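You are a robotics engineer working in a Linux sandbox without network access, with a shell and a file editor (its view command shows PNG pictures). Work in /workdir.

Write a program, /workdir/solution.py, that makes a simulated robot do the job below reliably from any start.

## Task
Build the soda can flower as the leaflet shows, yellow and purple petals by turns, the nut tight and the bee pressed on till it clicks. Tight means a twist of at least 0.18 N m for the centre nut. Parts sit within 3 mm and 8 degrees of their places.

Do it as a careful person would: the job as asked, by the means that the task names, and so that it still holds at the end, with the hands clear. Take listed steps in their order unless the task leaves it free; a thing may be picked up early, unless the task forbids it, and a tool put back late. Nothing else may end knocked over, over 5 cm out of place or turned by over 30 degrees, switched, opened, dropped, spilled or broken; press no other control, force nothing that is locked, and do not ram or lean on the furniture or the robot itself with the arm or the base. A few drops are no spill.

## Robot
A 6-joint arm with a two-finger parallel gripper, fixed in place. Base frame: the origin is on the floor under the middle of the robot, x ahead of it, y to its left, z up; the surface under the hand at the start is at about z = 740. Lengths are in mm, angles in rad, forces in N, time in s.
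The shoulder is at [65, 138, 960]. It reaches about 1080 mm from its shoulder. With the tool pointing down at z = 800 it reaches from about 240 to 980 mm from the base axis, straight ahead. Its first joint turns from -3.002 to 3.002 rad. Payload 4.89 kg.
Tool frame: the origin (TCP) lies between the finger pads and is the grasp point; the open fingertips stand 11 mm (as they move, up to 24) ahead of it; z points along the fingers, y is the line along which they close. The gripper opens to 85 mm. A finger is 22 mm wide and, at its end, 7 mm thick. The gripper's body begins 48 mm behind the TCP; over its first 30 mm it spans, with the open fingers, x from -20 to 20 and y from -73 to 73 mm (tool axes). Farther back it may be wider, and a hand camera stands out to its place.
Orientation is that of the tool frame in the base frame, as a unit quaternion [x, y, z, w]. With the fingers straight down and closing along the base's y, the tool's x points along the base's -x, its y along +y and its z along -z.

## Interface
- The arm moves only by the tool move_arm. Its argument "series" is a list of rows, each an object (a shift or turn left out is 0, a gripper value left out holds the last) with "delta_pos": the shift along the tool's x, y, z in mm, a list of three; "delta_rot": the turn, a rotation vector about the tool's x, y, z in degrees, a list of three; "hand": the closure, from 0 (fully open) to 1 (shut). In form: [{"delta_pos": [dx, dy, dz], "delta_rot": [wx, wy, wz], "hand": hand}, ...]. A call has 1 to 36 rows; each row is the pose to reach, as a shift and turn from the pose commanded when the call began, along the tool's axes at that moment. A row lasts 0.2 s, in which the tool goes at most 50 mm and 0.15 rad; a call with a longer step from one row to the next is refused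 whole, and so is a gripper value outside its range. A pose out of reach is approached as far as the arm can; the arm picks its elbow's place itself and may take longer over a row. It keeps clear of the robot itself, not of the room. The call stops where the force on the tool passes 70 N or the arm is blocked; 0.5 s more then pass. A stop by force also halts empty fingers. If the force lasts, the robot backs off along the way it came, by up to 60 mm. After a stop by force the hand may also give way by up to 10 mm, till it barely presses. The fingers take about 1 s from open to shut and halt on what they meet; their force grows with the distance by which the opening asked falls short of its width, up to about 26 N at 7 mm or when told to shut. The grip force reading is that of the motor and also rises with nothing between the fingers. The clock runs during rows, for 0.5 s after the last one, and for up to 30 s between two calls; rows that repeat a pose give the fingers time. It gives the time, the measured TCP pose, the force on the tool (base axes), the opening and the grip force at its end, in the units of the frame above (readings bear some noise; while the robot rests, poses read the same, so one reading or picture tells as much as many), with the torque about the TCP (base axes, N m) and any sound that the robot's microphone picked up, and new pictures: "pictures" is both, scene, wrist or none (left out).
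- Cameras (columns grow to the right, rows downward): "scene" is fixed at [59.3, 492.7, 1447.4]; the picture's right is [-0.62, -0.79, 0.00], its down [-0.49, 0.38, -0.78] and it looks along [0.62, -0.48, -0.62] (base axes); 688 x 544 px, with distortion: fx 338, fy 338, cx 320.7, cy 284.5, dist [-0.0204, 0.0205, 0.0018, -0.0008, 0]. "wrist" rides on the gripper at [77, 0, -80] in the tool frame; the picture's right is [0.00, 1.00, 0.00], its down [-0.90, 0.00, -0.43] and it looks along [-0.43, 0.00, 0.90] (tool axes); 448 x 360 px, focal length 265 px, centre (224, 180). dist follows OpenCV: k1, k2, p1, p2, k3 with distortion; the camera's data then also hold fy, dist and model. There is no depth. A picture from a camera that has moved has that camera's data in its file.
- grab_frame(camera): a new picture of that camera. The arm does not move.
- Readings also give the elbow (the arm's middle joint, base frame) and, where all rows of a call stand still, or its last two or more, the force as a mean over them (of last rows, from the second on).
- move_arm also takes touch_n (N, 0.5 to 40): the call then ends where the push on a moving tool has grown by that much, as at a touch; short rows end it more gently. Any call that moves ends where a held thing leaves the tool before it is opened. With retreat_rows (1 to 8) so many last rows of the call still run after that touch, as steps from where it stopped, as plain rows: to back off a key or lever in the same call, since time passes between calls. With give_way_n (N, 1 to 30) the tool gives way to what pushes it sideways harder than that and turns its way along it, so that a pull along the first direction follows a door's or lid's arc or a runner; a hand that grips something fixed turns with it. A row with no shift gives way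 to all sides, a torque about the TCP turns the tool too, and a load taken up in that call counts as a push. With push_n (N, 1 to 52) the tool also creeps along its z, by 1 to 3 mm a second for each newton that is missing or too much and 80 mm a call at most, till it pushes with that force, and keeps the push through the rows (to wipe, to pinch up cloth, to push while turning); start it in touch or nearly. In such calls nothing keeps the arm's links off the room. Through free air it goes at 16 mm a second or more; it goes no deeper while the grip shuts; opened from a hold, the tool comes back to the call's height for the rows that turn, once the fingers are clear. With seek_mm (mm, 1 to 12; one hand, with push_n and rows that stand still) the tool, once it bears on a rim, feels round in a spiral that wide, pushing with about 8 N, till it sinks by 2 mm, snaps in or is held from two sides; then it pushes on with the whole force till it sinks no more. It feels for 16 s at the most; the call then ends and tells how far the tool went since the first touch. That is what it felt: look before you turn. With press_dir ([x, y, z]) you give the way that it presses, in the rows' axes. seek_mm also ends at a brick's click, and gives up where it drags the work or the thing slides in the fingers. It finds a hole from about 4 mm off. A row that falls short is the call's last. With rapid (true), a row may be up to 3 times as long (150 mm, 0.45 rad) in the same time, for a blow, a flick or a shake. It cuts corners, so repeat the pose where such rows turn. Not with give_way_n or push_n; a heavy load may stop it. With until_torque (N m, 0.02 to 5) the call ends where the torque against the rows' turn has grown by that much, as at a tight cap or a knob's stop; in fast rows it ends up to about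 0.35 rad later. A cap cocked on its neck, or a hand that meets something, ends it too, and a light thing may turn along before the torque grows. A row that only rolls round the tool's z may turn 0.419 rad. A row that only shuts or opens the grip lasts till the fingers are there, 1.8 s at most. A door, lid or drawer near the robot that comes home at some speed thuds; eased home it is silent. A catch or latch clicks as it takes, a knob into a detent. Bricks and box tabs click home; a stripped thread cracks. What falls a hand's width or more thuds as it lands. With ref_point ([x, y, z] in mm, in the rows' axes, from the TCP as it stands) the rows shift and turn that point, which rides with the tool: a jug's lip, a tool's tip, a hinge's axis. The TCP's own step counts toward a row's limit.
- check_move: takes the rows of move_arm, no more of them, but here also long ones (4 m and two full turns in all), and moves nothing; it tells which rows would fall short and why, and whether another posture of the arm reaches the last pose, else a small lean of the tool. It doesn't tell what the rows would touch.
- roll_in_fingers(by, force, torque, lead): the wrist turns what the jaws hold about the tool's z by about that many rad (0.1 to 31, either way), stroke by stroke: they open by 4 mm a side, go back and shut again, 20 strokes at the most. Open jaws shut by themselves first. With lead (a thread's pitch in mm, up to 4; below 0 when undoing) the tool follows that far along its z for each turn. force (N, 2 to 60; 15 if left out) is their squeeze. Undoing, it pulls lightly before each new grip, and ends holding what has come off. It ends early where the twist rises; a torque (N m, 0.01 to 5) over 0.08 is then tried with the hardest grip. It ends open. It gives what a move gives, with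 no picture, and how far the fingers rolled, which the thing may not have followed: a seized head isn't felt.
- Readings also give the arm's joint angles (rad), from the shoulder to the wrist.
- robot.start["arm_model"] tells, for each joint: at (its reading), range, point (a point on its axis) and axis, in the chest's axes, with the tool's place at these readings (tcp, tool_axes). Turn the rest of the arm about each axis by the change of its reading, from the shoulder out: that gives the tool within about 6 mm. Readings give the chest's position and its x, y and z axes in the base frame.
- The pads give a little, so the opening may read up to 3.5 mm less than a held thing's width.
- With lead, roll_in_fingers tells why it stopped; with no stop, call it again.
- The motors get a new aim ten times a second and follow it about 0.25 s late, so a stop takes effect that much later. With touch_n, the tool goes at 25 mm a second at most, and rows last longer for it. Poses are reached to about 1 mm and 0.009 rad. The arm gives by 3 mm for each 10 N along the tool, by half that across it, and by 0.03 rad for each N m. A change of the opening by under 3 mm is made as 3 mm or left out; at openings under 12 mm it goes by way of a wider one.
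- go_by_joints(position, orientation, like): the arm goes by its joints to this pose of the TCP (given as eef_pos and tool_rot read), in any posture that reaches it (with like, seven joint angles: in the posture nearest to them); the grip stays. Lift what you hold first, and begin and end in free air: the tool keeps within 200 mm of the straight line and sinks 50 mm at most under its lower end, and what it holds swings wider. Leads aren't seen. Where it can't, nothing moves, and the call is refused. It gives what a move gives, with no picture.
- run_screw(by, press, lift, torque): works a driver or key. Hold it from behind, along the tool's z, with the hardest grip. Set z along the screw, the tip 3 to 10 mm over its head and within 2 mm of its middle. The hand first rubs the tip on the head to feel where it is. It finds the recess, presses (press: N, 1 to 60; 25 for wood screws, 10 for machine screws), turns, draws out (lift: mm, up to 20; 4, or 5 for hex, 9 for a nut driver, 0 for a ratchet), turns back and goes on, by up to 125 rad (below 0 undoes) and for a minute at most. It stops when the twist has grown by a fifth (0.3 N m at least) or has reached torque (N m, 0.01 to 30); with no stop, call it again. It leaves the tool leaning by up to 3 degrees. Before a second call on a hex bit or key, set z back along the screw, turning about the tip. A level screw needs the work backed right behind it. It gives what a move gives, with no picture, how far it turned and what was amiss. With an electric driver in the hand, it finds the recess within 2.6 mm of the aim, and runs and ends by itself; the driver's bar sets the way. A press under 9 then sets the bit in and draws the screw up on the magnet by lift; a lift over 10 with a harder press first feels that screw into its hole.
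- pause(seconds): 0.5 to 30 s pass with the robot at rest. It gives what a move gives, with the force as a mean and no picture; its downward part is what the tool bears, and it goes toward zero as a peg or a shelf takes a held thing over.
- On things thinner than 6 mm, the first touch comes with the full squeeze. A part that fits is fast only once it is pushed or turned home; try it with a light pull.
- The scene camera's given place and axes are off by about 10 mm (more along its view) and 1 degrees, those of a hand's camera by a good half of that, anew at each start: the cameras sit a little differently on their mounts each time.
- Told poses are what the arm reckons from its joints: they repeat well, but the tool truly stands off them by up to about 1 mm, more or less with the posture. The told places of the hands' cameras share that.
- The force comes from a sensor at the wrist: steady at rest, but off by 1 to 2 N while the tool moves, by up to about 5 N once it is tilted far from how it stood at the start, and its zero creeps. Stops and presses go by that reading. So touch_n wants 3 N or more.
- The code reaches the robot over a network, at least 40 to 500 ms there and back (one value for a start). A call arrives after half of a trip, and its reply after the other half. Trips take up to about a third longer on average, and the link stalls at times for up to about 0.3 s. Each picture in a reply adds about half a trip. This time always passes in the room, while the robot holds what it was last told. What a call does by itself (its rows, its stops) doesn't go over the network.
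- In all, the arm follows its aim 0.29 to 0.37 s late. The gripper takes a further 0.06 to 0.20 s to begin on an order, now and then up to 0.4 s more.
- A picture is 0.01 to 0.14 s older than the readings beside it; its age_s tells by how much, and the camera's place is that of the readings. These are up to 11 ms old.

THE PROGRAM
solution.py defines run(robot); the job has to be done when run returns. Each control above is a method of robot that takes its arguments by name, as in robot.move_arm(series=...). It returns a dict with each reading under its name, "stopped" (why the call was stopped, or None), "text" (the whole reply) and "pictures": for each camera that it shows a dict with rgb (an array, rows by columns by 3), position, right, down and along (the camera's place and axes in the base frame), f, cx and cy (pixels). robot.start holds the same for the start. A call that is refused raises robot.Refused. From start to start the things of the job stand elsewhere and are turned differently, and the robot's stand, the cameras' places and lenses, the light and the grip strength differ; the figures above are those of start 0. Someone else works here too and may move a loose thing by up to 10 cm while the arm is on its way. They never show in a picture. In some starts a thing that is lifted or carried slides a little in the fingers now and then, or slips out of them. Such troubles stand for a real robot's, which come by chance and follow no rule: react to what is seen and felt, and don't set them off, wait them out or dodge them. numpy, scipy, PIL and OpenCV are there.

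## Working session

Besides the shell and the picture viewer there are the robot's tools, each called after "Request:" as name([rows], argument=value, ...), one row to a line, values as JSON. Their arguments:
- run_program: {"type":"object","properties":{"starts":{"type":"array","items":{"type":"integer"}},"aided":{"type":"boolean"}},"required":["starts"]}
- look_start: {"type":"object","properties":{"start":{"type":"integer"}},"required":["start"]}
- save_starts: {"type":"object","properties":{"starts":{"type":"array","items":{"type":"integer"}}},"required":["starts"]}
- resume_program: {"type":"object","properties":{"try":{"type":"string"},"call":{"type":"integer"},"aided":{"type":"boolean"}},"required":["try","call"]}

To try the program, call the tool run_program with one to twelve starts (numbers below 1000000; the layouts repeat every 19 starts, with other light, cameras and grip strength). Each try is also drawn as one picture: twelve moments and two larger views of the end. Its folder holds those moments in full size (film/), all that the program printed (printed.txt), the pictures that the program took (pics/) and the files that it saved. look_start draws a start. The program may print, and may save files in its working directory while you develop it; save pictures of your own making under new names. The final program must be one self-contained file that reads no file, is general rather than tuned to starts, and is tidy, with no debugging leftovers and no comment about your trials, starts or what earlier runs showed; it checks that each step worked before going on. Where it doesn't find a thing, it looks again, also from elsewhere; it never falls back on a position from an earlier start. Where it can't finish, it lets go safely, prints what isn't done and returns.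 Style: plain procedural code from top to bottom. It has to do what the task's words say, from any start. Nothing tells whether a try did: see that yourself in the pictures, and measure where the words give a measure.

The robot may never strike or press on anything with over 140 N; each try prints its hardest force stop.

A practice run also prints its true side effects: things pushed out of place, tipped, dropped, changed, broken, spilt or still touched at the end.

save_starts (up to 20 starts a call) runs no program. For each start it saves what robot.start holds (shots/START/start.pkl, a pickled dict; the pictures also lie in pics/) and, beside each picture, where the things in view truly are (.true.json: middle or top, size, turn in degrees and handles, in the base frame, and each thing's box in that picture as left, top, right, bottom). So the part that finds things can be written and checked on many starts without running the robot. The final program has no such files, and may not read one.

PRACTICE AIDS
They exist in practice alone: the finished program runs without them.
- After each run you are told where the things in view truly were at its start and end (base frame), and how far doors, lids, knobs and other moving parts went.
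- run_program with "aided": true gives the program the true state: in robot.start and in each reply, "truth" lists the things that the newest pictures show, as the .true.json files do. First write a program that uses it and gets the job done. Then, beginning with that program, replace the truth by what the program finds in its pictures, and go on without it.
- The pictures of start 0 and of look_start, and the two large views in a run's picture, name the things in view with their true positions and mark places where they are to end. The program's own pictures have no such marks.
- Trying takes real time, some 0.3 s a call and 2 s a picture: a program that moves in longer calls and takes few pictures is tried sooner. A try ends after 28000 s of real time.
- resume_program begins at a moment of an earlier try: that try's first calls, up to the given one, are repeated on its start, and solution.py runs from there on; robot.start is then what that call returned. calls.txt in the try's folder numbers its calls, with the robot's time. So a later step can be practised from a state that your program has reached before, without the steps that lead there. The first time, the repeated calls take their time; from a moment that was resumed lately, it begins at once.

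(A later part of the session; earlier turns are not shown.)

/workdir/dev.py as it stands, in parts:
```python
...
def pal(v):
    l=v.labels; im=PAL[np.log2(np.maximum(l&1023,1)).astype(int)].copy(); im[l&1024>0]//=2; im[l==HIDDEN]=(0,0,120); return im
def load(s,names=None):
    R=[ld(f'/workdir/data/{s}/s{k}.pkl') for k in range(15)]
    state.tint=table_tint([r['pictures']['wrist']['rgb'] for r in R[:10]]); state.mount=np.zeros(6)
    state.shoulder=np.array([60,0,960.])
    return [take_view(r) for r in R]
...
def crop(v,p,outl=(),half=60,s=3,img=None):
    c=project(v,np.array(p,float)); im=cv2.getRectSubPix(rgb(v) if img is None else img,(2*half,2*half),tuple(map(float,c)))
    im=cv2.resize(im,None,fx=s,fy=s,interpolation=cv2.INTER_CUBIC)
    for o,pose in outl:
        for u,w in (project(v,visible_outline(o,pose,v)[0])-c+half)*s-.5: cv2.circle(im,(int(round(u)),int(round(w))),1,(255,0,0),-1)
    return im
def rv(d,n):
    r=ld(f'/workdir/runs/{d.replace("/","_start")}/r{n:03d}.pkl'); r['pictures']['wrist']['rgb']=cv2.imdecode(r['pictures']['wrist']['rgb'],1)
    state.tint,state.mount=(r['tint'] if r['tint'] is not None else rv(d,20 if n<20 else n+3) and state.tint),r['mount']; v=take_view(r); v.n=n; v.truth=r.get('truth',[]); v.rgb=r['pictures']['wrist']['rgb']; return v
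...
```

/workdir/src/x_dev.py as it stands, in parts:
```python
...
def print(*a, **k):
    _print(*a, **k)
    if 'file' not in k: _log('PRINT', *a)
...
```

```bash
cd /workdir && sed -n 381,700p src/70_actions.py; cat src/80_run.py
```

```text
def take_hold(part, grip):
    """Comes down on the part from just above, grips it and lifts it."""
    shape, tool = SHAPES[part.kind], compose(part.pose, grip)
    if not feel(tool) and np.linalg.norm(tool_pose()[0] - tool[0]) > 2:
        raise Setback("the fingers met something at the " + part.kind)
    gap = set_gap(48 if "dome" in part.kind else 0)
    if gap < 0.5 or abs(gap - shape.width) > 2.5:
        set_gap(shape.opening)
        raise Setback("the fingers missed the " + part.kind)
    state.failed.pop()
    p, R = compose(inverse(tool_pose()), part.pose)
    part.held = part.gripped = p - [0, p[1] - inverse(grip)[0][1], 0], R
    part.clearness = 0.3
    state.loose = [other for other in state.loose if other is not part]
    state.load = part
    out = part.pose[1][:, 2] if part.kind in PETALS else UP
    if not (move(shifted(state.aim, 16 * out), step=5) and move(within_reach(state.aim, state.aim[0][2] + 30), step=15)):
        raise Setback("the " + part.kind + " did not come along")


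def holding_at(pose):
    """The tool pose that holds the load at this pose."""
    return compose(pose, inverse(state.load.held))


def imbalance(index):
    """How lopsided the hub is loaded with one more petal in this slot."""
    return np.linalg.norm(sum(spoke(36 * slot) for slot in range(10) if slot == index or slot in state.built))


def best_place(places, height, drawback=lambda name: 0.0):
    """Of the named poses the one that the hand reaches with most ease."""
    spheres = scenery()
    options = []
    for name, pose in places:
        last = arm_posture(*holding_at(shifted(pose, height * UP)))[1]
        options.append((abs(last - arm_posture(*state.aim)[1]) / 30 + abs(last) / 60 + 30 * drawback(name), (name, pose)))
    place, _ = roomiest(options, lambda place: place_room(state.load.kind, holding_at(shifted(place[1], height * UP)), spheres))
    if place is None:
        raise Setback("there is no room to place the " + state.load.kind)
    return place


def let_go(gap, clear):
    """Opens the fingers and draws them straight back."""
    set_gap(gap)
    state.load = None
    return move(backed(state.aim, clear), step=8, look=True)


def find_again(middle, away, within):
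    if not look_at(middle, away, within):
        raise Setback("a part is not where it was left")


def put_down():
    """Sets the load on the table, the right way up if the hand can hold it so, and looks how it lies."""
    part = state.load
    if part.kind in TUMBLED and not SHAPES[part.kind].period:
        part.held = part.held[0], part.held[1] @ attitude(heading(-part.held[1][2]))
    pose = resting_place(part)
    if pose is None:
        raise Stuck("there is no room to set the " + part.kind + " down")
    state.failed.append(pose)
    go(holding_at(shifted(pose, 40 * UP)))
    go(holding_at(shifted(pose, 14 * UP)))
    if feel(holding_at(pose), step=3) or tool_pose()[0][2] < holding_at(pose)[0][2] + 3:
        state.failed.pop()
    let_go(SHAPES[part.kind].opening, 40)
    middle = middle_of(part.kind, pose)
    find_again(level(middle, TABLE_Z + 10), heading(-middle), 60)


def lift_away(petal):
    """Takes a petal from a cramped place and sets it down in the open."""
    shape, grip = SHAPES[petal.kind], grip_pose(petal, None)
    state.failed.append(compose(petal.pose, grip))
    view = go(backed(compose(petal.pose, grip), 40), shape.opening, look=True)
    if edge_share(shape.outline, petal.pose, [view]) < 0.25:
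        raise Setback("the petal is not where it was")
    take_hold(petal, grip)
    put_down()


def clear_flower():
    """Takes off any petal that has jumped out of its slot and lies on the flower, or is jammed in it."""
    for _ in range(5):
        if not any(map(is_missing, PETALS)):
            return
        views = find_flower(all_round=True)
        petal = any(map(is_missing, PETALS)) and stray_petal(hub_pose()[0], 64, range(20, 43, 2), views)
        if not petal:
            return
        lift_away(petal)


def push_out(part):
    """Slides a part that cannot be gripped where it lies into the open, with shut fingers."""
    push = choose_push(part)
    if push is None:
        raise Setback("the " + part.kind + " cannot be reached where it lies")
    tool, stroke = push
    state.failed.append(tool)
    go(backed(tool, 70), 0)
    if feel(tool):
        feel(shifted(tool, stroke), force=7)
        move(shifted(state.aim, -6 * unit(stroke)), step=6)
    move(backed(state.aim, 30), step=10)
    state.loose = [other for other in state.loose if other is not part]
    middle = level(part.pose[0] + stroke - 12 * unit(stroke), TABLE_Z + 10)
    find_again(middle, heading(middle - state.stand), 110)


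def shift_part(part):
    """Brings a part to a better place on the table, or turns it the right way up."""
    state.shifts += 1
    if state.shifts > 90:
        raise Stuck("the " + part.kind + " does not come to lie well")
    if part.kind == "petal on its side" and not choose_grip(part)[0]:
        part.kind, part.stray = "petal on edge", True
    if not choose_grip(part)[0]:
        push_out(part)
    elif part.stray:
        lift_away(part)
    else:
        pick_up(part)
        put_down()


def show_load(pose):
    """Holds the load at this pose and measures how it sits in the fingers; gives the view."""
    part = state.load
    go(holding_at(pose))
    run_poses([state.aim], look=True)
    if abs(finger_gap() - SHAPES[part.kind].width) > 2.5:
        raise Setback("the " + part.kind + " has slipped in the fingers")
    view = take_view(state.reply)
    check_hold(part, view)
    return view


def line_up(pose, earlier=()):
    """Holds the load at this pose and measures it and the flower, in this view and the earlier ones."""
    views = [*earlier, show_load(pose)]
    if not track_flower(views):
        raise Setback("the flower is not where it was")
    return views


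def hole_miss(hole, goal):
    """How far the held part's hole, at this height in it, is off the goal."""
    error = compose(compose(tool_pose(), state.load.held), (hole * UP, np.eye(3)))[0] - goal
    return error, np.hypot(error[0], error[1]) / 0.25


def thread(part, seat, lowest=892.0):
    """Leads the held part down the stem until it is at its seat, the TCP is at its lowest or it meets something."""
    _, (_, R) = best_place(places_for(part.kind), 0)
    ahead, aside = (unit(level(holding_at((UP, R))[1][:, axis], 0)) for axis in (0, 1))
    hole = DOME_HOLE if part.kind == "dome" else 0.0
    back = 62 if part.kind in ("leaves", "calyx", "hub") else 40
    for offset in (0 * ahead, 1.2 * ahead, -1.2 * ahead, aside, -aside, 2.4 * ahead, -2.4 * ahead):
        top = stem_top(line_up((level(state.stand, STEM_TOP + 22) - back * ahead, R))[0]) + offset
        move(holding_at((top + 14 * UP, R)))
        height = 2.5 + hover(holding_at((top + (2.5 - hole) * UP, R)), lambda: hole_miss(hole, top + 2.5 * UP))[2]
        feel(shifted(state.aim, -(height + 6) * UP), step=3, force=7)
        if compose(tool_pose(), part.held)[0][2] + hole < STEM_TOP - 4:
            feel(holding_at((level(top, max(TABLE_Z + seat, lowest - part.held[0][2])), R)), force=6)
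            return R
        move(holding_at((top + 14 * UP, R)), step=5)
    raise Setback("the " + part.kind + " did not go onto the stem")


def stack_ring(part, name, seat):
    """Slides a spacer, a collar, the hub or the dome down the stem; the fingers stay above the petals' knobs."""
    R = thread(part, seat + 1.5, 933.5 if name == "dome" else 892)
    state.built[name] = part.kind, (seat * UP, R)
    let_go(SHAPES[part.kind].width + (6 if name == "dome" else 12), STEM_TOP + 35 - state.aim[0][2])
    if not (is_seated(name, [take_view(state.reply)]) or any(is_seated(name, [view]) for view in find_flower())):
        del state.built[name]
        raise Setback("the " + part.kind + " is not at its place on the stem")


def touch_stem(R):
    """Sets the held petal's tab on the stem's end, unless the bee is on; gives the TCP's height there."""
    top = level(hub_pose()[0], STEM_TOP - TAB[2])
    expected = holding_at((top, R))[0][2]
    if "bee" in state.built:
        return expected
    move(holding_at((top + 8 * UP, R)), step=20)
    feel(holding_at((top - 6 * UP, R)), step=3)
    heights = []
    for _ in range(2):
        run_poses([shifted(state.aim, -0.8 * UP)] * 2)
        heights.append(tool_pose()[0][2])
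    move(holding_at((top + 8 * UP, R)), step=4)
    if abs(np.mean(heights) - expected) > 3:
        raise Setback("the petal's tab did not meet the stem where it should")
    return np.mean(heights)


def tab_offset(view, index, touched):
    """Where the view shows the held tab's end, in the axes of its slot.

    One view does not tell how far off the tab is; the height at which it touched the stem does.
    """
    p, R = guess = hub_pose()
    free, spheres = [slot for slot in range(10) if slot not in state.built], in_the_way(view)
    outline = unblocked(lambda eye: hub_outline(eye, free), guess, spheres[spheres[:, 2] > p[2] + 9])
    fits = [fit_pose(outline, (p, attitude(yaw) @ R), [view], [2, 2, 0.3, 0.05, 0.05, 3]) for yaw in (0, -1, 1, -2, 2)]
    share, hub = max(fits, key=lambda fit: fit[0])
    if share < 0.3:
        raise Setback("the flower is not where it was")
    mouth, axes = slot_pose(index, hub)
    p, R = compose((view.p, view.R), state.load.held)
    near_edge = np.array([(x, np.sign((view.eye - p) @ R[:, 1]) * TAB[1], TAB[2]) for x in np.linspace(-3, 3, 13)])
    pixel = project(view, p + R @ TAB_END) + [0, brightening(view, p + near_edge @ R.T) - 0.1]
    return (on_level(view, pixel, mouth[2] + view.p[2] - touched + STEM_OVER_HUB) - mouth) @ axes


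def tab_miss(index, touched):
    """How far the held tab's end is off its place just over the slot."""
    error = tab_offset(take_view(state.reply), index, touched) - TAB_AIM
    return slot_pose(index, hub_pose())[1] @ error, max(abs(error) / (0.09, 0.15, 0.7))


def size_up(petal):
    """Measures the held petal and the hub from several sides; gives the free slot of its colour that it is to go into."""
    index, seat = best_place(places_for(petal.kind), 0, imbalance)
    for angle in (0, -50, 50, 180):
        pose = shifted(seat, 55 * spoke(36 * index + angle + heading(hub_pose()[1][:, 0])) + 62 * UP)
        if petal.clearness < 0.75 and place_room(petal.kind, holding_at(pose), scenery()) > 5:
            show_load(pose)
    views, across = [], seat[1][:, 1]
    for shift in (45 * UP + 22 * across, 45 * UP - 22 * across, 62 * UP):
        views = line_up(shifted(slot_pose(index, hub_pose()), shift), views)
    if petal.clearness < 0.4 or np.linalg.norm(petal.held[0] - petal.gripped[0]) > 3.5:
        raise Setback("the " + petal.kind + " petal has slid in the fingers")
    return index


def set_petal(petal):
    """Lowers the held petal's tab into a slot without touching the hub, which would shake out the others."""
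    for _ in range(4):
        index = size_up(petal)
        seat = slot_pose(index, hub_pose())
        touched = touch_stem(seat[1])
        p, R = holding_at(shifted(seat, seat[1] @ TAB_AIM))
        move((level(p, touched + 8), R), step=20)
        hover((level(p, touched - STEM_OVER_HUB + TAB_AIM[2]), R), lambda: tab_miss(index, touched), look=True)
        if not has_shifted(petal, take_view(state.reply)):
            break
        move(shifted(state.aim, 20 * UP), step=5)
        petal.clearness = 0.3
    else:
        raise Setback("the " + petal.kind + " petal does not sit still in the fingers")
    mouth = touched - STEM_OVER_HUB
    if not (sink(mouth - np.array([0.6, 2.5, 3.8, 5.1]), 1.7) and sink(mouth - np.array([7.2, 9.3, 11.3]), 3)):
        move(shifted(state.aim, 20 * UP), step=3)
        raise Setback("the " + petal.kind + " petal did not go into its slot")
    if tool_pose()[0][2] > mouth + TAB[2] + 1:
        sink([state.aim[0][2] - 0.6], 3)
    state.built[index] = petal.kind, shifted(slot_pose(index, hub_pose()), -state.stand)
    let_go(18.5, 30)


def screw_nut(part):
    """Runs the nut down the thread until it is tight."""
    thread(part, SEATS["nut"])
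    state.built["nut"] = "nut", (SEATS["nut"] * UP, np.eye(3))
    state.load = None
    slide = part.held[0][2] - part.gripped[0][2]
    if slide > 1.5:
        set_gap(36)
        feel(backed(state.aim, -slide), step=2)
    for _ in range(6):
        reply = take_reply(state.robot.roll_in_fingers(by=20, force=20, torque=0.22, lead=1.25))
        on_nut = finger_gap() > SHAPES["nut"].width
        tight = on_nut and "rose to the torque" in (reply["stopped"] or "")
        if tight or not on_nut:
            break
    move(backed(state.aim, 45), step=10, look=True)
    if not (tight and (is_seated("nut", [take_view(state.reply)]) or is_seated("nut", find_flower()))):
        del state.built["nut"]
        raise Stuck("the nut is not down on the dome" if tight else "the nut does not get tight")


def press_bee(part):
    """Presses the bee's cap onto the stem's end until it clicks."""
    clicks = state.clicks
    R = thread(part, SEATS["bee"])
    for _ in range(16):
        if state.clicks == clicks and abs(state.reply["wrist_force"][2]) < 48:
            move(shifted(state.aim, -2 * UP), step=2)
    if state.clicks == clicks:
        move(shifted(state.aim, 40 * UP), step=5)
        raise Setback("the bee did not click")
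    state.built["bee"] = "bee", (SEATS["bee"] * UP, R)
    let_go(SHAPES["bee"].opening, 45)


# ---------------------------------------------------------------- the job

def steps_left():
    """The names and kinds of the parts that the leaflet still asks for, in its order."""
    steps = [("hub" if kind == "hub" else kind + str(seat), kind) for kind, seat in STACK]
    steps += [(index, colour) for first, colour in enumerate(PETALS) for index in range(first, 10, 2)]
    steps += [(kind, kind) for kind in SEATS]
    return [step for step in steps if step[0] not in state.built]


def gets_covered(part):
    """Whether the finished flower would be in the way of taking this part."""
    if part.kind not in (*PETALS, *SEATS) or apart(part.pose[0], state.stand) > 230 or len(steps_left()) < 4:
        return False
    return choose_grip(part, None, whole_flower())[1] > min(choose_grip(part)[1], 150) + 14


def tidy_up():
    """Stands tumbled parts up, and moves parts that lie too near the stand."""
    while True:
        tumbled = sorted((part for part in state.loose if part.kind in TUMBLED or part.stray), key=lambda part: choose_grip(part)[1])
        part = tumbled[0] if tumbled else next(filter(gets_covered, state.loose), None)
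        if part is None or not tumbled and state.shifts > 12:
            return
        shift_part(part)


def do_step(name, kind):
    """Builds in one part of this kind, or first lays it so that it can be."""
    parts = [part for part in state.loose if part.kind == kind]
    if not parts:
        raise Setback("no " + kind + " is in sight")
    places = places_for(kind)
    part = min(parts, key=lambda part: min(choose_grip(part, places)[1], 200) + 0.01 * apart(part.pose[0], state.stand))
    grip, _ = choose_grip(part, places)
    if grip is None or kind in PETALS and failures_near(compose(part.pose, grip), 15):
        shift_part(part)
        tidy_up()
        return
    pick_up(part, places)
    if kind in PETALS:
        set_petal(part)
    elif kind == "nut":
        screw_nut(part)
    elif kind == "bee":
        press_bee(part)
    else:
        stack_ring(part, name, SEATS["dome"] if kind == "dome" else STACK[len(state.built)][1])
    if "hub" in state.built:
        find_flower()


def free_the_hand():
    """Sets down what is still in the hand."""
    if state.load and finger_gap() > SHAPES[state.load.kind].width / 2:
        rise()
        put_down()
    state.load = None


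def look_afresh():
    """Finds the flower and all loose parts."""
    if state.axis is None:
        get_bearings()
        find_flower()
    else:
        views = look_round()
        find_flower()
        take_stock(views)
        complete_stock(views)


def build():
    """Does the leaflet's steps; after a setback it looks round and goes on from what it sees."""
    setbacks, lost = [], True
    while lost or steps_left():
        try:
            if lost:
                free_the_hand()
                look_afresh()
                tidy_up()
                lost = False
            else:
                do_step(*steps_left()[0])
        except Setback as setback:
            print("Setback:", setback)
            lost = True
            setbacks.append((len(state.built), str(setback)))
            if len(setbacks) > 40 or setbacks.count(setbacks[-1]) > 6:
                raise Stuck(setback)


def run(robot):
    state.robot, state.shoulder = robot, np.array(robot.start["chest position"]) + [60, 0, 0]
    state.mount, state.tint, state.axis, state.stand, state.obstacles = np.zeros(6), None, None, 0 * UP, cKDTree([0 * UP])
    state.built, state.loose, state.load, state.failed = {}, [], None, []
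    state.clicks, state.shifts = 0, 0
    take_reply(robot.start)
    try:
        build()
        print("The flower is built.")
    except (Stuck, robot.Refused) as trouble:
        print("Stopped because", trouble)
        print("Not done:", ", ".join(kind for _, kind in steps_left()) or "the last check")
    try:
        free_the_hand()
    except (Stuck, Setback, robot.Refused) as trouble:
        print("On letting go:", trouble)
    rise()
```

```bash
cd /workdir && cat t126.py; echo ------; cat t132.py; echo ------; cat src/x_exp13.py; echo -----; cat dev.py; cat src/x_dev.py; ls runs | tail -30
```

```text
from dev import *
RUN=sys.argv[1]; D={}
for d in sorted(glob.glob(f'runs/{RUN}_start*')):
    s=int(d.split('start')[1]); kind=None; out=[]
    for l in open(d+'/log.txt'):
        if l.startswith('TRUTH'):
            kind=l.split()[1]; T=eval(l.split(None,2)[2]); D[s,kind]=dict(T=T,pics=[n]); out.append(kind+' '+str([(t['centre'],t['size'] if kind=='bee' else '',t['yaw'],t.get('tilt')) for t in T]))
        elif l.startswith(' pick'): kind=None
        elif l.startswith('FAILED'): out.append(l.strip())
        elif l.startswith('    #'):
            n=int(l.split()[0][1:])
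            if kind and 'PIC' in l: D[s,kind]['pics'].append(n)
    print(s,*out,sep='\n   ')
pickle.dump(D,open(f'drops{RUN}.pkl','wb'))
rows=[]
for kind in sys.argv[2:]:
  for (s,k),d in D.items():
    if k==kind and len(d['pics'])>2:
        c=np.array(d['T'][0]['centre']); h={'leaves':100,'dome':60}.get(k,40)
        ims=[crop(rv(f'{RUN}/{s}',n),c,half=h,s=80/h) for n in d['pics'][1:5]]
        ims=[cv2.resize(i,(160,160)) for i in ims]
        while len(ims)<4: ims.append(ims[0]*0)
        rows.append(np.hstack(ims))
if len(rows)%2: rows.append(rows[0]*0)
cv2.imwrite('v/a.png',np.hstack([np.vstack(rows[0::2]),np.vstack(rows[1::2])])[:,:,::-1])
------
exec(open('t130.py').read().split('rows=[]')[0])
sets[4]=('069/91',np.array([473,-146,750.]),[792,793,794,798,799])
U=unit(np.random.default_rng(0).normal(size=(600,3)))
H=np.vstack([wings(g0)[0],ring(7.1,0,32),U*[11,6.3,6.3]+[-3.5,0,20.3],U*4+[10.6,0,20.5]])
marks=[(np.vstack([ring(3,z,4) for z in (3,7,11)]),'green'),(np.array([(x,y,20.3) for x in (-11,-7,-3) for y in (-2,2)]),'yellow wood')]
rows=[]
rests=[(48.6,66.6),(48.6,-66.6),(-58,55.7),(-58,-55.7),(0,180),(-39,180)]
for run,c,ns in sets:
    V=[rv(run,n) for n in ns]; V=views_of(c,V,4) or V; res=[]
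    for pr in rests:
        Rs=np.array([attitude(y,*pr) for y in range(0,360,8)]); z=740-(H@Rs[0][2]).min()
        G=[(level(level(c,0)+sh-R@np.array([-4,0,20.]),z),R) for R in Rs for sh in [0*UP,*ring(4,0,6),*ring(8,0,10),*ring(12,0,12),*ring(17,0,16)]]
        sc,pose=search_pose(marks,G,V,[2,2,0.1,0,0,5])
        sh,pose=max((fit_pose(out,(pose[0]+(pose[1]-attitude(y)@pose[1])@(15*UP),attitude(y)@pose[1]),V,[2,2,.5,2,2,5],reaches=(3,2,1.5)) for y in (-16,-8,0,8,16)),key=lambda f:f[0])
        res.append((sh*pose_match(marks,pose,V),sh,pose,pr))
    print(run,len(V),[round(r[0],2) for r in res])
    _,sh,pose,pr=max(res,key=lambda r:r[0])
    sh,pose=fit_pose(out,pose,V,[2,2,2,6,6,6],reaches=(3,2,1.5,1.5))
    pts=np.vstack([wings(g0)[0],ring(7.1,0),[(10.6,0,20.5)]])@pose[1].T+pose[0]
    print('   ',round(sh,2),pose[0].round(1),Rotation.from_matrix(pose[1]).as_euler('ZYX',degrees=True).round(1),'up in bee',pose[1][2].round(2),'low wings %.1f %.1f cap %.1f head %.1f'%(pts[:20,2].min(),pts[20:40,2].min(),pts[40:52,2].min(),pts[-1,2]-4))
    ims=[cv2.resize(crop(v,pose[0]+pose[1]@(15*UP),[(out,pose)],half=40,s=4),(260,260)) for v in V[:3]]
    rows.append(np.hstack(ims+[ims[0]*0]*(3-len(ims))))
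cv2.imwrite('v/a.png',np.hstack([np.vstack(rows[0::2]),np.vstack(rows[1::2])])[:,:,::-1])
------

def find_again(*a): pass
def _locate(kind, spot):
    key = {'bee': 'bee cap', 'leaves': 'leaves'}.get(kind, kind)
    for off in [0 * UP, *ring(110, 0, 4)]:
        look_from(spot + off, UP - 0.1 * spoke(heading(spot)), 250)
        T = [t for t in state.reply.get('truth', []) if key in t['name'] and apart(t['centre'], spot) < 300]
        if T: return min(T, key=lambda t: apart(t['centre'], spot))
def build():
    get_bearings()
    rng = np.random.default_rng(int(state.stand[0] * 10))
    for kind in ('nut', 'dome', 'leaves', 'bee'):
        try:
            part = [p for p in state.loose if p.kind == kind][0]
            if kind == 'bee':
                pick_up(part)
                spot = free_spots()[0][1]
                h = rng.uniform(50, 160); way = spoke(rng.uniform(0, 360))
                R = downward(lean_and_yaw(*state.aim)[1])
                go((spot + h * UP + 24 * UP - 30 * way, R))
                state.load = None
                run_poses(poses_between(state.aim, (spot + h * UP + 24 * UP + 30 * way, R), 12), gap=85)
            else:
                pick_up(part); pose = resting_place(part); put_down()
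                part.kind = 'overturned ' + kind
                part.pose = level(pose[0], TABLE_Z + SHAPES[part.kind].rests[0][2]), pose[1] @ attitude(0, 0, 180)
                state.loose.append(part)
                grip = grip_pose(part, None)
                _log('GRIP', _ps(compose(part.pose, grip)), angle_between(compose(part.pose, grip)[1][:, 2], -UP))
                go(backed(compose(part.pose, grip), 60), SHAPES[part.kind].opening, look=True)
                state.failed.append(compose(part.pose, grip))
                move(backed(compose(part.pose, grip), 22), step=20, look=True)
                take_hold(part, grip)
                put_down()
                spot = level(state.aim[0] + 60 * state.aim[1][:, 2], TABLE_Z)
                part.kind = kind
            T = _locate(kind, spot)
            _log('TRUTH', kind, [T] if T else [])
            if not T: continue
            c = np.array(T['centre'])
            part.pose = level(c, TABLE_Z), attitude(T['yaw']); state.loose.append(part)
            for side in (0, 90, 180, 270): look_from(c, UP + 0.7 * spoke(side + 20), 180)
        except (Setback, Stuck) as e:
            _log('FAILED', kind, e); state.load = None; set_gap(85); rise()
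    raise Stuck('experiment')
-----
import glob,sys,time,pickle
for f in sorted(glob.glob('/workdir/src/[0-9]*.py')): exec(compile(open(f).read(),f,'exec'))
from tl import ld,sheet
PAL=np.uint8([(120,150,120),(255,255,255),(160,160,170),(230,180,120),(255,240,0),(0,200,0),(170,0,220),(110,50,20),(255,90,40),(0,0,0),(0,0,120)])
def pal(v):
    l=v.labels; im=PAL[np.log2(np.maximum(l&1023,1)).astype(int)].copy(); im[l&1024>0]//=2; im[l==HIDDEN]=(0,0,120); return im
def load(s,names=None):
    R=[ld(f'/workdir/data/{s}/s{k}.pkl') for k in range(15)]
    state.tint=table_tint([r['pictures']['wrist']['rgb'] for r in R[:10]]); state.mount=np.zeros(6)
    state.shoulder=np.array([60,0,960.])
    return [take_view(r) for r in R]
def rgb(v): return v.smooth.clip(0,255).astype(np.uint8)
def crop(v,p,outl=(),half=60,s=3,img=None):
    c=project(v,np.array(p,float)); im=cv2.getRectSubPix(rgb(v) if img is None else img,(2*half,2*half),tuple(map(float,c)))
    im=cv2.resize(im,None,fx=s,fy=s,interpolation=cv2.INTER_CUBIC)
    for o,pose in outl:
        for u,w in (project(v,visible_outline(o,pose,v)[0])-c+half)*s-.5: cv2.circle(im,(int(round(u)),int(round(w))),1,(255,0,0),-1)
    return im
def rv(d,n):
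    r=ld(f'/workdir/runs/{d.replace("/","_start")}/r{n:03d}.pkl'); r['pictures']['wrist']['rgb']=cv2.imdecode(r['pictures']['wrist']['rgb'],1)
    state.tint,state.mount=(r['tint'] if r['tint'] is not None else rv(d,20 if n<20 else n+3) and state.tint),r['mount']; v=take_view(r); v.n=n; v.truth=r.get('truth',[]); v.rgb=r['pictures']['wrist']['rgb']; return v
import re
def nums(s): return [np.array(list(map(float,g.split()))) for g in re.findall(r'\(([-\d. ]+)\)',s)]
def pose_of(p,e): return p,Rotation.from_euler('ZYX',e,degrees=True).as_matrix()
def holds(d):
    """(n, held before, hub fit) for first in-hand petal views of a run"""
    L=open(f'/workdir/runs/{d.replace("/","_start")}/log.txt').read().split('\n'); out=[]; kind=None; n=0; first=False
    for i,l in enumerate(L):
        if l.startswith(' pick'): kind=l.split()[1]; first=True
        if l.startswith('    #'): n=int(l.split()[0][1:])
        if l.startswith('  held before') and first:
            first=False; p,e=nums(l); p,R=pose_of(p,e); out.append((kind,n,(p,TOOL_DOWN@R),pose_of(*nums(L[i+3])[:2])))
    return out
def resid(v,points,tangents,reach=3):
    pix,nrm,w=edges_near(v,points,tangents,reach); e=((pix-project(v,points))*nrm).sum(1)
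    return np.where((w>0.3)&(labels_at(v,points)!=HIDDEN),e,np.nan),nrm
def surveys(d):
    """for each complete look round of a run: (picture numbers up to its last stock line, that line)"""
    out=[]; pics=None
    for l in open(f'/workdir/runs/{d.replace("/","_start")}/log.txt'):
        if l.startswith(' look_afresh'): pics=[]; out.append([pics,''])
        elif l.startswith(('STEP','SHIFT')): pics=None
        elif pics is not None and l.startswith('    #') and 'PIC' in l: pics.append(int(l.split()[0][1:]))
        elif pics is not None and l.startswith('  closer'): out[-1][1]=l
    return out
def load_ck(p):
    for k,v in pickle.load(open('/workdir/runs/'+p,'rb')).items(): setattr(state,k,v)


# ---- development wrapper
import pickle as _pk, time as _tm, os as _os, copy as _cp, traceback as _tb
_L = SimpleNamespace(n=0, fit=0, f=None, truth={})
def _log(*a):
    if _L.f is None: _L.f = open('log.txt', 'w')
    print(*a, file=_L.f, flush=True)
def _r(v, d=1): return '(' + ' '.join(('%.' + str(d) + 'f') % x for x in np.ravel(v)) + ')'
def _ypr(R): return Rotation.from_matrix(R).as_euler('ZYX', degrees=True)
def _ps(pose): return _r(pose[0]) + _r(_ypr(pose[1]))
class _Robot:
    def __init__(s, r): s.r = r; s.start = r.start; s.Refused = r.Refused
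    def __getattr__(s, name):
        def call(**k):
            rep = getattr(s.r, name)(**k); _L.n += 1
            heard = [l for l in rep['text'].split('\n') if l.startswith('heard')]
            st = (rep['stopped'] or '')[:110]
            if st.startswith('the force on the tool changed'): st = 'TOUCH'
            R = Rotation.from_quat(rep['tool_rot']).as_matrix() @ TOOL_DOWN
            _log('    #%d %.0fs' % (_L.n, rep['time_s']), name[:4], 'T' if 'touch_n' in k else '', _r(rep['eef_pos']), _r(_ypr(R), 0), 'F', _r(rep['wrist_force']), 'g', rep['finger_gap'], 'PIC' if rep.get('pictures') else '', st, *heard)
            if rep.get('pictures'):
                q = dict(rep); q['pictures'] = {'wrist': dict(rep['pictures']['wrist'])}
                q['pictures']['wrist']['rgb'] = cv2.imencode('.png', q['pictures']['wrist']['rgb'])[1]
                q['mount'], q['tint'] = state.mount, state.tint
                _pk.dump(q, open('r%03d.pkl' % _L.n, 'wb'))
            _L.last = rep
            return rep
        return call
def _wrap(name, before=None, after=None):
    f = globals()[name]
    def g(*a, **k):
        if before: before(*a, **k)
        out = f(*a, **k)
        if after: after(out, *a, **k)
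        return out
    globals()[name] = g
def _tv(out, reply): out.n = _L.n if reply is _L.last else -1; out.truth = reply.get('truth', [])
_wrap('take_view', after=_tv)
def _near(views, p):
    T = [t for v in views for t in getattr(v, 'truth', [])]
    if not T: return ''
    t = min(T, key=lambda t: np.linalg.norm(np.array(t['centre']) - p))
    return 'truth %s %s yaw %s tilt %s' % (t['name'][:8], _r(t['centre']), t.get('yaw'), t.get('tilt')) if np.linalg.norm(np.array(t['centre']) - p) < 60 else ''
def _fp(out, outline, guess, views, *a, **k):
    _L.last_fit = out
    if out[0] >= getattr(_L, 'best', 0): _L.best, _L.best_fit = out[0], out
    if getattr(_L, 'quiet', 0): return
    _pk.dump([(v.n, project(v, visible_outline(outline, out[1], v)[0])) for v in views], open('f%03d_%d.pkl' % (_L.n, _L.fit), 'wb')); _L.fit += 1
    _log('   fit%d' % (_L.fit - 1), 'share %.2f' % out[0], _ps(out[1]), 'moved', _r(out[1][0] - guess[0]), _r(Rotation.from_matrix(out[1][1] @ guess[1].T).as_rotvec(degrees=True)))
_wrap('fit_pose', after=_fp)
def _q(d):
    def f(*a, **k): _L.quiet = getattr(_L, 'quiet', 0) + d
    return f
for _n in ('find_parts', 'calibrate', 'track_hub', 'check_hold', 'tab_offset'): _wrap(_n, _q(1), _q(-1))
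_wrap('calibrate', after=lambda out, *a: _log('  calib', len(out[0]), round(out[1], 2), _r(state.mount, 2)))
_wrap('take_stock', after=lambda out, *a: _log('  stock', *['%s%s%.2f' % (p.kind[:3], _r(p.pose[0], 0), p.score) for p in state.loose]))
_wrap('recheck', after=lambda out, part, views: _log('  recheck %.2f' % part.score, _near(views, middle_of(part.kind, part.pose))))
_wrap('check_hold', lambda part, v: setattr(_L, 'best', 0) or part.clearness == 0.3 and _log('  held before', _ps((part.gripped[0], TOOL_DOWN @ part.gripped[1]))), lambda out, part, v: _log('  held after ', _ps((part.held[0], TOOL_DOWN @ part.held[1])), '%.2f %.2f' % (_L.best, part.clearness)))
_wrap('measure_part', after=lambda out, kind, pose, views: kind in TUMBLED and not getattr(_L, 'quiet', 0) and _log('  measure', kind, '%.2f' % out[0], _ps(out[1])))
_wrap('look_closer', after=lambda out, v: _log('  closer', *['%s%s%.2f' % (p.kind, _ps(p.pose), p.score) for p in state.loose if p.kind in TUMBLED], 'missing', list(filter(is_missing, SHAPES))))
_wrap('resting_place', after=lambda out, part: _log('  resting', out and _ps(out)))
_wrap('count_petals', after=lambda out, v: _log('  slots', ''.join(state.built[i][0][0] if i in state.built else '.' for i in range(10))))
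_wrap('stem_top', after=lambda out, v: _log('  stem', _r(out - state.stand)))
_wrap('track_flower', after=lambda out, views: _log('  track', out, _ps(hub_pose()) if 'hub' in state.built else _r(state.stand), _near(views, level(state.stand, 890 if 'hub' in state.built else 837))))
_wrap('tab_offset', lambda *a: setattr(_L, 'best', 0), lambda out, *a: _log('  tab', _r(out, 2), '%.2f' % _L.best_fit[0], _ps(_L.best_fit[1])))
_wrap('touch_stem', after=lambda out, *a: _log('  touched %.2f' % out, 'predicted %.2f' % (STEM_TOP - (state.aim[1] @ (state.load.held[0] + state.load.held[1] @ TAB_END))[2])))
_wrap('is_seated', _q(1), lambda out, name, v: (_q(-1)(), _log('  seated', name, out)))
_wrap('has_shifted', _q(1), lambda out, *a: (_q(-1)(), _log('  shifted', out)))
_wrap('stray_petal', _q(1), lambda out, *a: (_q(-1)(), _log('  stray', out and out.kind + _ps(out.pose) + '%.2f' % out.score)))
_wrap('edge_share', _q(1), _q(-1))
def _cb(*a): _q(1)(); _L.best = 0
def _ca(out, seat, v): _q(-1)(); _log('  crooked', out, '%.2f dz %.1f swing %.1f' % (_L.best_fit[0], _L.best_fit[1][0][2] - seat[0][2], swing(_L.best_fit[1][1], seat[1])))
_wrap('is_crooked', _cb, _ca)
_wrap('look_at', after=lambda out, m, *a: _log('  look_at', _r(m), out and state.loose[-1].kind + _ps(state.loose[-1].pose) + '%.2f' % state.loose[-1].score))
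def _ck():
    _pk.dump({k: v for k, v in vars(state).items() if k not in ('robot', 'reply')}, open('ck%03d.pkl' % _L.n, 'wb'))
_wrap('do_step', lambda name, kind: (_log('STEP', name, kind, '#%d' % _L.n), _ck()))
_wrap('shift_part', lambda part: (_log('SHIFT', part.kind, _ps(part.pose), '#%d' % _L.n), _ck()))
_wrap('pick_up', lambda part, *a: _log(' pick', part.kind, _ps(part.pose)))
for _n in ('look_closer', 'put_down', 'push_out', 'lift_away', 'clear_flower', 'look_for_knobs', 'look_afresh', 'tidy_up', 'find_flower', 'thread', 'set_petal', 'let_go'): _wrap(_n, lambda *a, _n=_n, **k: _log(' ' + _n))
_print = print
def print(*a, **k):
    _print(*a, **k)
    if 'file' not in k: _log('PRINT', *a)
_run = run
def run(robot):
    try: _run(_Robot(robot))
    except Exception: _log(_tb.format_exc()); _print(_tb.format_exc()[-600:])
    _print('calls', _L.n, 'time', _L.last['time_s'])
068_start82
068_start83
068_start84
068_start85
068_start86
068_start87
069_start88
069_start89
069_start90
069_start91
069_start92
069_start93
069_start94
069_start95
069_start96
069_start97
069_start98
069_start99
070_start0
070_start1
070_start12
070_start13
070_start15
070_start3
070_start6
070_start8
071_start0
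071_start13
071_start3
071_start8
```

```bash
cd /workdir && cat > t133.py <<'E'
from dev import *
D=pickle.load(open('drops071.pkl','rb')); d2=pickle.load(open('d71.pkl','rb'))
rows=[]
for kind,h in (('leaves',110),('dome',55),('nut',35)):
  for s in (0,3,8,13):
    if kind=='nut':
        if (s,kind) not in d2: continue
        c,ns=d2[s,kind]
    else:
        if (s,kind) not in D or not D[s,kind]['T']: continue
        c,ns=np.array(D[s,kind]['T'][0]['centre']),D[s,kind]['pics'][1:5]
    print(kind,s,c,ns, D.get((s,kind),{}).get('T'))
    V=[rv(f'071/{s}',n) for n in ns[:2]]
    ims=[cv2.resize(crop(v,c,half=h,s=2,img=im),(200,200)) for v in V for im in (None,pal(v))]
    while len(ims)<4: ims.append(np.zeros((200,200,3),np.uint8))
    rows.append(np.hstack(ims))
if len(rows)%2: rows.append(rows[0]*0)
cv2.imwrite('v/a.png',np.hstack([np.vstack(rows[0::2]),np.vstack(rows[1::2])])[:,:,::-1])
E
python3 t133.py
```

```text
leaves 0 [ 386. -610.  747.] [92, 93, 94, 96] [{'name': 'collar with leaves', 'centre': [386.0, -610.0, 747.0], 'size': [136.0, 28.0, 13.0], 'yaw': -140.0, 'tilt': 180, 'foot_top_z': [740.0, 753.0]}]
leaves 3 [ 429. -540.  747.] [101, 102, 103, 104] [{'name': 'collar with leaves', 'centre': [429.0, -540.0, 747.0], 'size': [136.0, 28.0, 13.0], 'yaw': 34.0, 'tilt': 180, 'foot_top_z': [740.0, 753.0]}]
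leaves 8 [ 384. -623.  747.] [103, 104, 105, 107] [{'name': 'collar with leaves', 'centre': [384.0, -623.0, 747.0], 'size': [136.0, 28.0, 13.0], 'yaw': -139.0, 'tilt': 180, 'foot_top_z': [740.0, 753.0]}]
leaves 13 [ 386. -576.  747.] [101, 102, 103, 105] [{'name': 'collar with leaves', 'centre': [386.0, -576.0, 747.0], 'size': [136.0, 28.0, 13.0], 'yaw': 39.0, 'tilt': 180, 'foot_top_z': [740.0, 753.0]}]
dome 3 [ 407. -370.  748.] [73, 74, 75, 76] [{'name': 'can bottom dome', 'centre': [407.0, -370.0, 748.0], 'size': [53.0, 53.0, 16.0], 'yaw': -167.0, 'tilt': 180, 'foot_top_z': [740.0, 756.0]}]
dome 8 [ 393. -454.  758.] [75, 76, 77, 78] [{'name': 'can bottom dome', 'centre': [393.0, -454.0, 758.0], 'size': [53.0, 53.0, 16.0], 'yaw': 84.0, 'tilt': 149, 'foot_top_z': [734.0, 781.0]}]
dome 13 [ 438. -406.  748.] [73, 74, 75, 76] [{'name': 'can bottom dome', 'centre': [438.0, -406.0, 748.0], 'size': [53.0, 53.0, 16.0], 'yaw': 71.0, 'tilt': 180, 'foot_top_z': [740.0, 756.0]}]
nut 0 [ 415.42926314 -449.27120306  750.        ] [44, 45, 46, 47, 48] []
nut 3 [ 418.09800489 -259.99797619  750.        ] [44, 45, 46, 47, 48] []
nut 8 [ 379.32590702 -453.57590168  750.        ] [45, 46, 47, 48, 49] []
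nut 13 [ 448.12214838 -451.28017602  750.        ] [44, 45, 46, 47, 48] []
```

View /workdir/v/a.png

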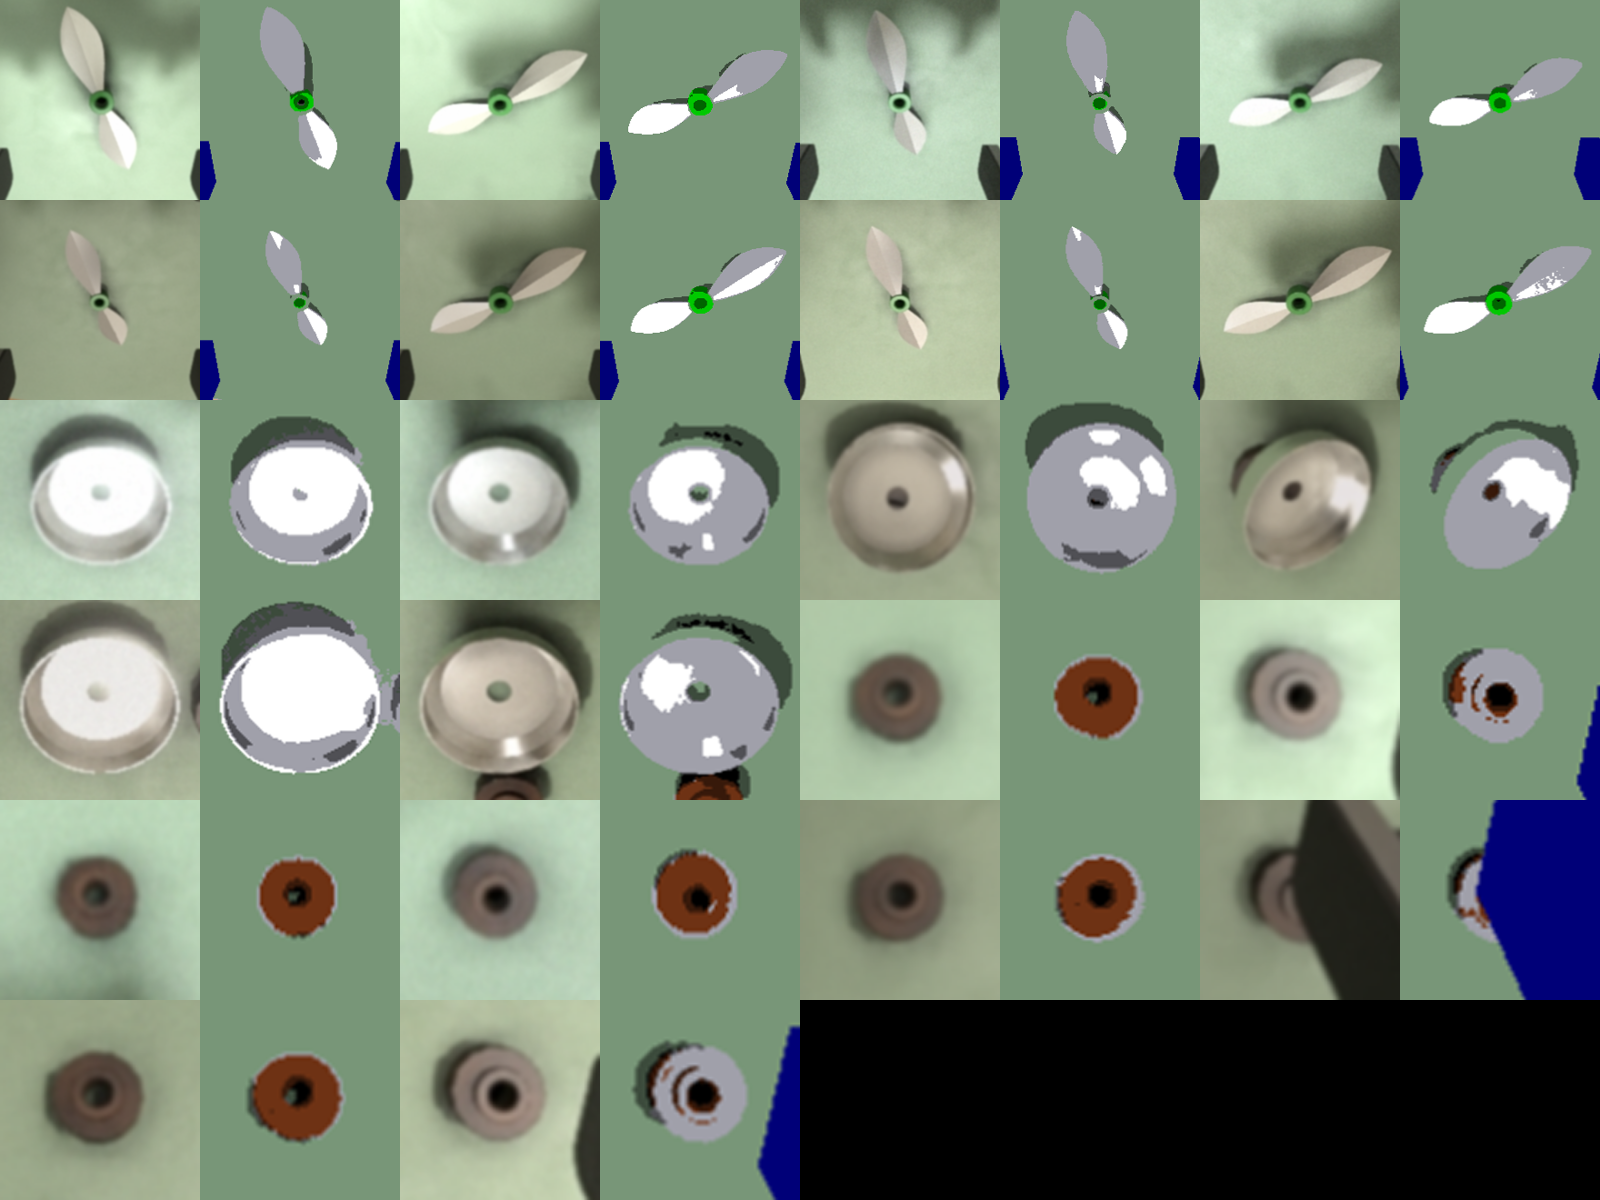

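```bash
cd /workdir && grep -n "look_at.*\(nut\|dome\|leaves\|bee\)(" runs/0[4-6]*/log.txt | cut -c1-170 | head -60; cat t130.py | head -30
```

```text
runs/062_start59/log.txt:60:  look_at (516.0 -356.0 750.0) nut(515.9 -356.5 739.9)(0.0 0.0 0.0)0.97
runs/062_start59/log.txt:86:  look_at (600.0 -482.0 750.0) bee(598.7 -480.8 740.0)(-38.2 0.0 0.0)0.76
runs/062_start60/log.txt:65:  look_at (390.0 -272.0 750.0) nut(390.1 -272.8 739.9)(0.0 0.0 0.0)0.98
runs/062_start60/log.txt:91:  look_at (390.0 -398.0 750.0) bee(386.8 -394.5 740.0)(-38.9 0.0 0.0)0.81
runs/062_start64/log.txt:60:  look_at (474.0 -356.0 750.0) dome(474.3 -355.2 739.9)(0.0 0.0 0.0)0.92
runs/062_start64/log.txt:86:  look_at (390.0 -20.0 750.0) nut(389.7 -20.3 739.8)(0.0 0.0 0.0)0.97
runs/062_start64/log.txt:112:  look_at (516.0 -524.0 750.0) bee(514.8 -523.5 740.0)(-37.3 0.0 0.0)0.77
runs/062_start68/log.txt:34:  look_at (738.5 -16.2 740.1) bee(737.6 -16.4 739.9)(-179.5 0.0 0.0)0.85
runs/062_start68/log.txt:115:  look_at (558.0 -524.0 750.0) nut(557.4 -523.8 739.9)(0.0 0.0 0.0)0.96
runs/062_start71/log.txt:112:  look_at (390.0 -188.0 750.0) nut(390.0 -187.9 739.9)(0.0 0.0 0.0)0.97
runs/062_start71/log.txt:139:  look_at (474.0 -314.0 750.0) bee(472.5 -312.0 740.0)(-40.6 0.0 0.0)0.73
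runs/062_start75/log.txt:117:  look_at (474.0 -230.0 750.0) bee(470.7 -228.6 740.0)(-19.3 0.0 0.0)0.75
runs/068_start76/log.txt:60:  look_at (390.0 -146.0 750.0) nut(390.2 -146.6 739.9)(0.0 0.0 0.0)0.95
runs/068_start76/log.txt:86:  look_at (390.0 106.0 750.0) bee(388.4 105.8 740.0)(19.0 0.0 0.0)0.84
runs/068_start78/log.txt:60:  look_at (516.0 -356.0 750.0) nut(515.4 -355.9 739.8)(0.0 0.0 0.0)0.99
runs/068_start78/log.txt:86:  look_at (600.0 -482.0 750.0) bee(599.2 -481.5 740.1)(-34.8 0.0 0.0)0.77
runs/068_start79/log.txt:60:  look_at (390.0 -272.0 750.0) nut(390.6 -272.7 739.9)(0.0 0.0 0.0)0.98
runs/068_start83/log.txt:60:  look_at (474.0 -356.0 750.0) dome(474.3 -355.3 740.0)(0.0 0.0 0.0)0.89
runs/068_start83/log.txt:86:  look_at (390.0 -20.0 750.0) nut(389.7 -20.0 739.9)(0.0 0.0 0.0)0.96
runs/068_start83/log.txt:112:  look_at (516.0 -524.0 750.0) bee(513.7 -522.7 740.0)(-38.7 0.0 0.0)0.73
runs/068_start85/log.txt:113:  look_at (390.0 -650.0 750.0) nut(390.2 -650.0 740.0)(0.0 0.0 0.0)0.99
runs/068_start87/log.txt:111:  look_at (558.0 -524.0 750.0) nut(558.9 -524.0 739.9)(0.0 0.0 0.0)0.95
runs/069_start89/log.txt:60:  look_at (432.0 -398.0 750.0) nut(431.9 -398.1 739.9)(0.0 0.0 0.0)0.97
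runs/069_start90/log.txt:147:  look_at (432.0 -230.0 750.0) nut(432.0 -229.6 740.0)(0.0 0.0 0.0)0.97
runs/069_start90/log.txt:174:  look_at (432.0 -356.0 750.0) bee(429.3 -354.1 740.1)(-39.8 0.0 0.0)0.76
runs/069_start91/log.txt:60:  look_at (474.0 -146.0 750.0) bee(472.0 -146.0 740.0)(-19.5 0.0 0.0)0.67
runs/069_start92/log.txt:60:  look_at (390.0 -440.0 750.0) bee(387.1 -437.8 740.0)(-39.2 0.0 0.0)0.72
runs/069_start94/log.txt:199:  look_at (432.0 -356.0 750.0) bee(428.9 -353.8 740.1)(-37.4 0.0 0.0)0.68
runs/069_start95/log.txt:60:  look_at (390.0 -440.0 750.0) nut(390.3 -440.7 739.9)(0.0 0.0 0.0)0.98
runs/069_start95/log.txt:86:  look_at (558.0 -482.0 750.0) bee(556.6 -480.9 739.9)(-40.6 0.0 0.0)0.75
runs/069_start97/log.txt:60:  look_at (516.0 -356.0 750.0) nut(516.2 -355.8 739.9)(0.0 0.0 0.0)0.97
runs/069_start97/log.txt:86:  look_at (600.0 -482.0 750.0) bee(599.1 -479.9 739.9)(-41.2 0.0 0.0)0.67
runs/069_start98/log.txt:60:  look_at (390.0 -272.0 750.0) nut(390.3 -271.9 739.9)(0.0 0.0 0.0)0.97
from dev import *
def egg(c,r,eye,n=20):
    c=np.array(c,float); r=np.array(r,float); d=unit((eye-c)/r); a=unit(np.cross(d,[0.3,0.5,0.8])); b=np.cross(d,a); t=np.arange(n)*2*np.pi/n
    return c+r*(np.outer(np.cos(t),a)+np.outer(np.sin(t),b)), unit(r*(np.outer(-np.sin(t),a)+np.outer(np.cos(t),b)))
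def wings(g):
    t=np.arange(20)*np.pi/10; P=[];T=[]
    for s in (-1,1):
        R=attitude(g[9]); p=np.column_stack([g[10]*np.cos(t),g[11]*np.sin(t),0*t])@R.T+[g[12],g[13],g[14]]; q=np.column_stack([-g[10]*np.sin(t),g[11]*np.cos(t),0*t])@R.T
        P.append(p*[1,s,1]);T.append(unit(q*[1,s,1]))
    return np.vstack(P),np.vstack(T)
g0=np.array([-3.5,20.3,11,6.3,10.6,20.5,4,7.1,14, 15,6.5,11.3,-1,12.2,27.4])
def mk(g): return lambda eye: joined(wings(g),egg((g[0],0,g[1]),(g[2],g[3],g[3]),eye),egg((g[4],0,g[5]),[g[6]]*3,eye,10),circle(g[7],0,16),flanks(g[7],np.arange(1,14,1.5),eye))
out=mk(g0)
D=pickle.load(open('d71.pkl','rb'))
sets=[(f'071/{s}',*D[s,'bee']) for s in (0,3,8,13)]+[('069/91',np.array([473,-146,750.]),[562,576,786,793,798]),('069/91',np.array([452,-160,750.]),[1063,1064,1065,1066])]
marks=[(np.vstack([ring(3,z,4) for z in (3,7,11)]),'green'),(np.array([(x,y,20.3) for x in (-11,-7,-3) for y in (-2,2)]),'yellow wood'),(ring(1.2,20.5,4)+[10.6,0,0],'dark black')]
rows=[]
for run,c,ns in sets:
    V=[rv(run,n) for n in ns]; V=views_of(c,V,4) or V
    G=[(level(c,z)+sh-R@(15*UP),R) for R in Rotation.random(1500,random_state=0).as_matrix() for z in (750,756) for sh in [0*UP,*ring(5,0,6),*ring(10,0,8)]]
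    sc,pose=search_pose(marks,G,V,[3,3,3,10,10,10],tries=400)
    sh,pose=max((fit_pose(out,(pose[0],pose[1]@attitude(y)),V,[3,3,3,8,8,8]) for y in (-15,0,15)),key=lambda f:f[0])
    pts=np.vstack([wings(g0)[0],ring(7.1,0),[(10.6,0,20.5)]])@pose[1].T+pose[0]
    print(run,len(V),round(sc,2),round(sh,2),pose[0].round(1),Rotation.from_matrix(pose[1]).as_euler('ZYX',degrees=True).round(1),'up in bee',pose[1][2].round(2),'low wings %.1f %.1f cap %.1f head %.1f'%(pts[:20,2].min(),pts[20:40,2].min(),pts[40:52,2].min(),pts[-1,2]-4))
    ims=[cv2.resize(crop(v,pose[0]+pose[1]@(15*UP),[(out,pose)],half=40,s=4),(260,260)) for v in V[:3]]
    rows.append(np.hstack(ims+[ims[0]*0]*(3-len(ims))))
cv2.imwrite('v/a.png',np.hstack([np.vstack(rows[0::2]),np.vstack(rows[1::2])])[:,:,::-1])
```

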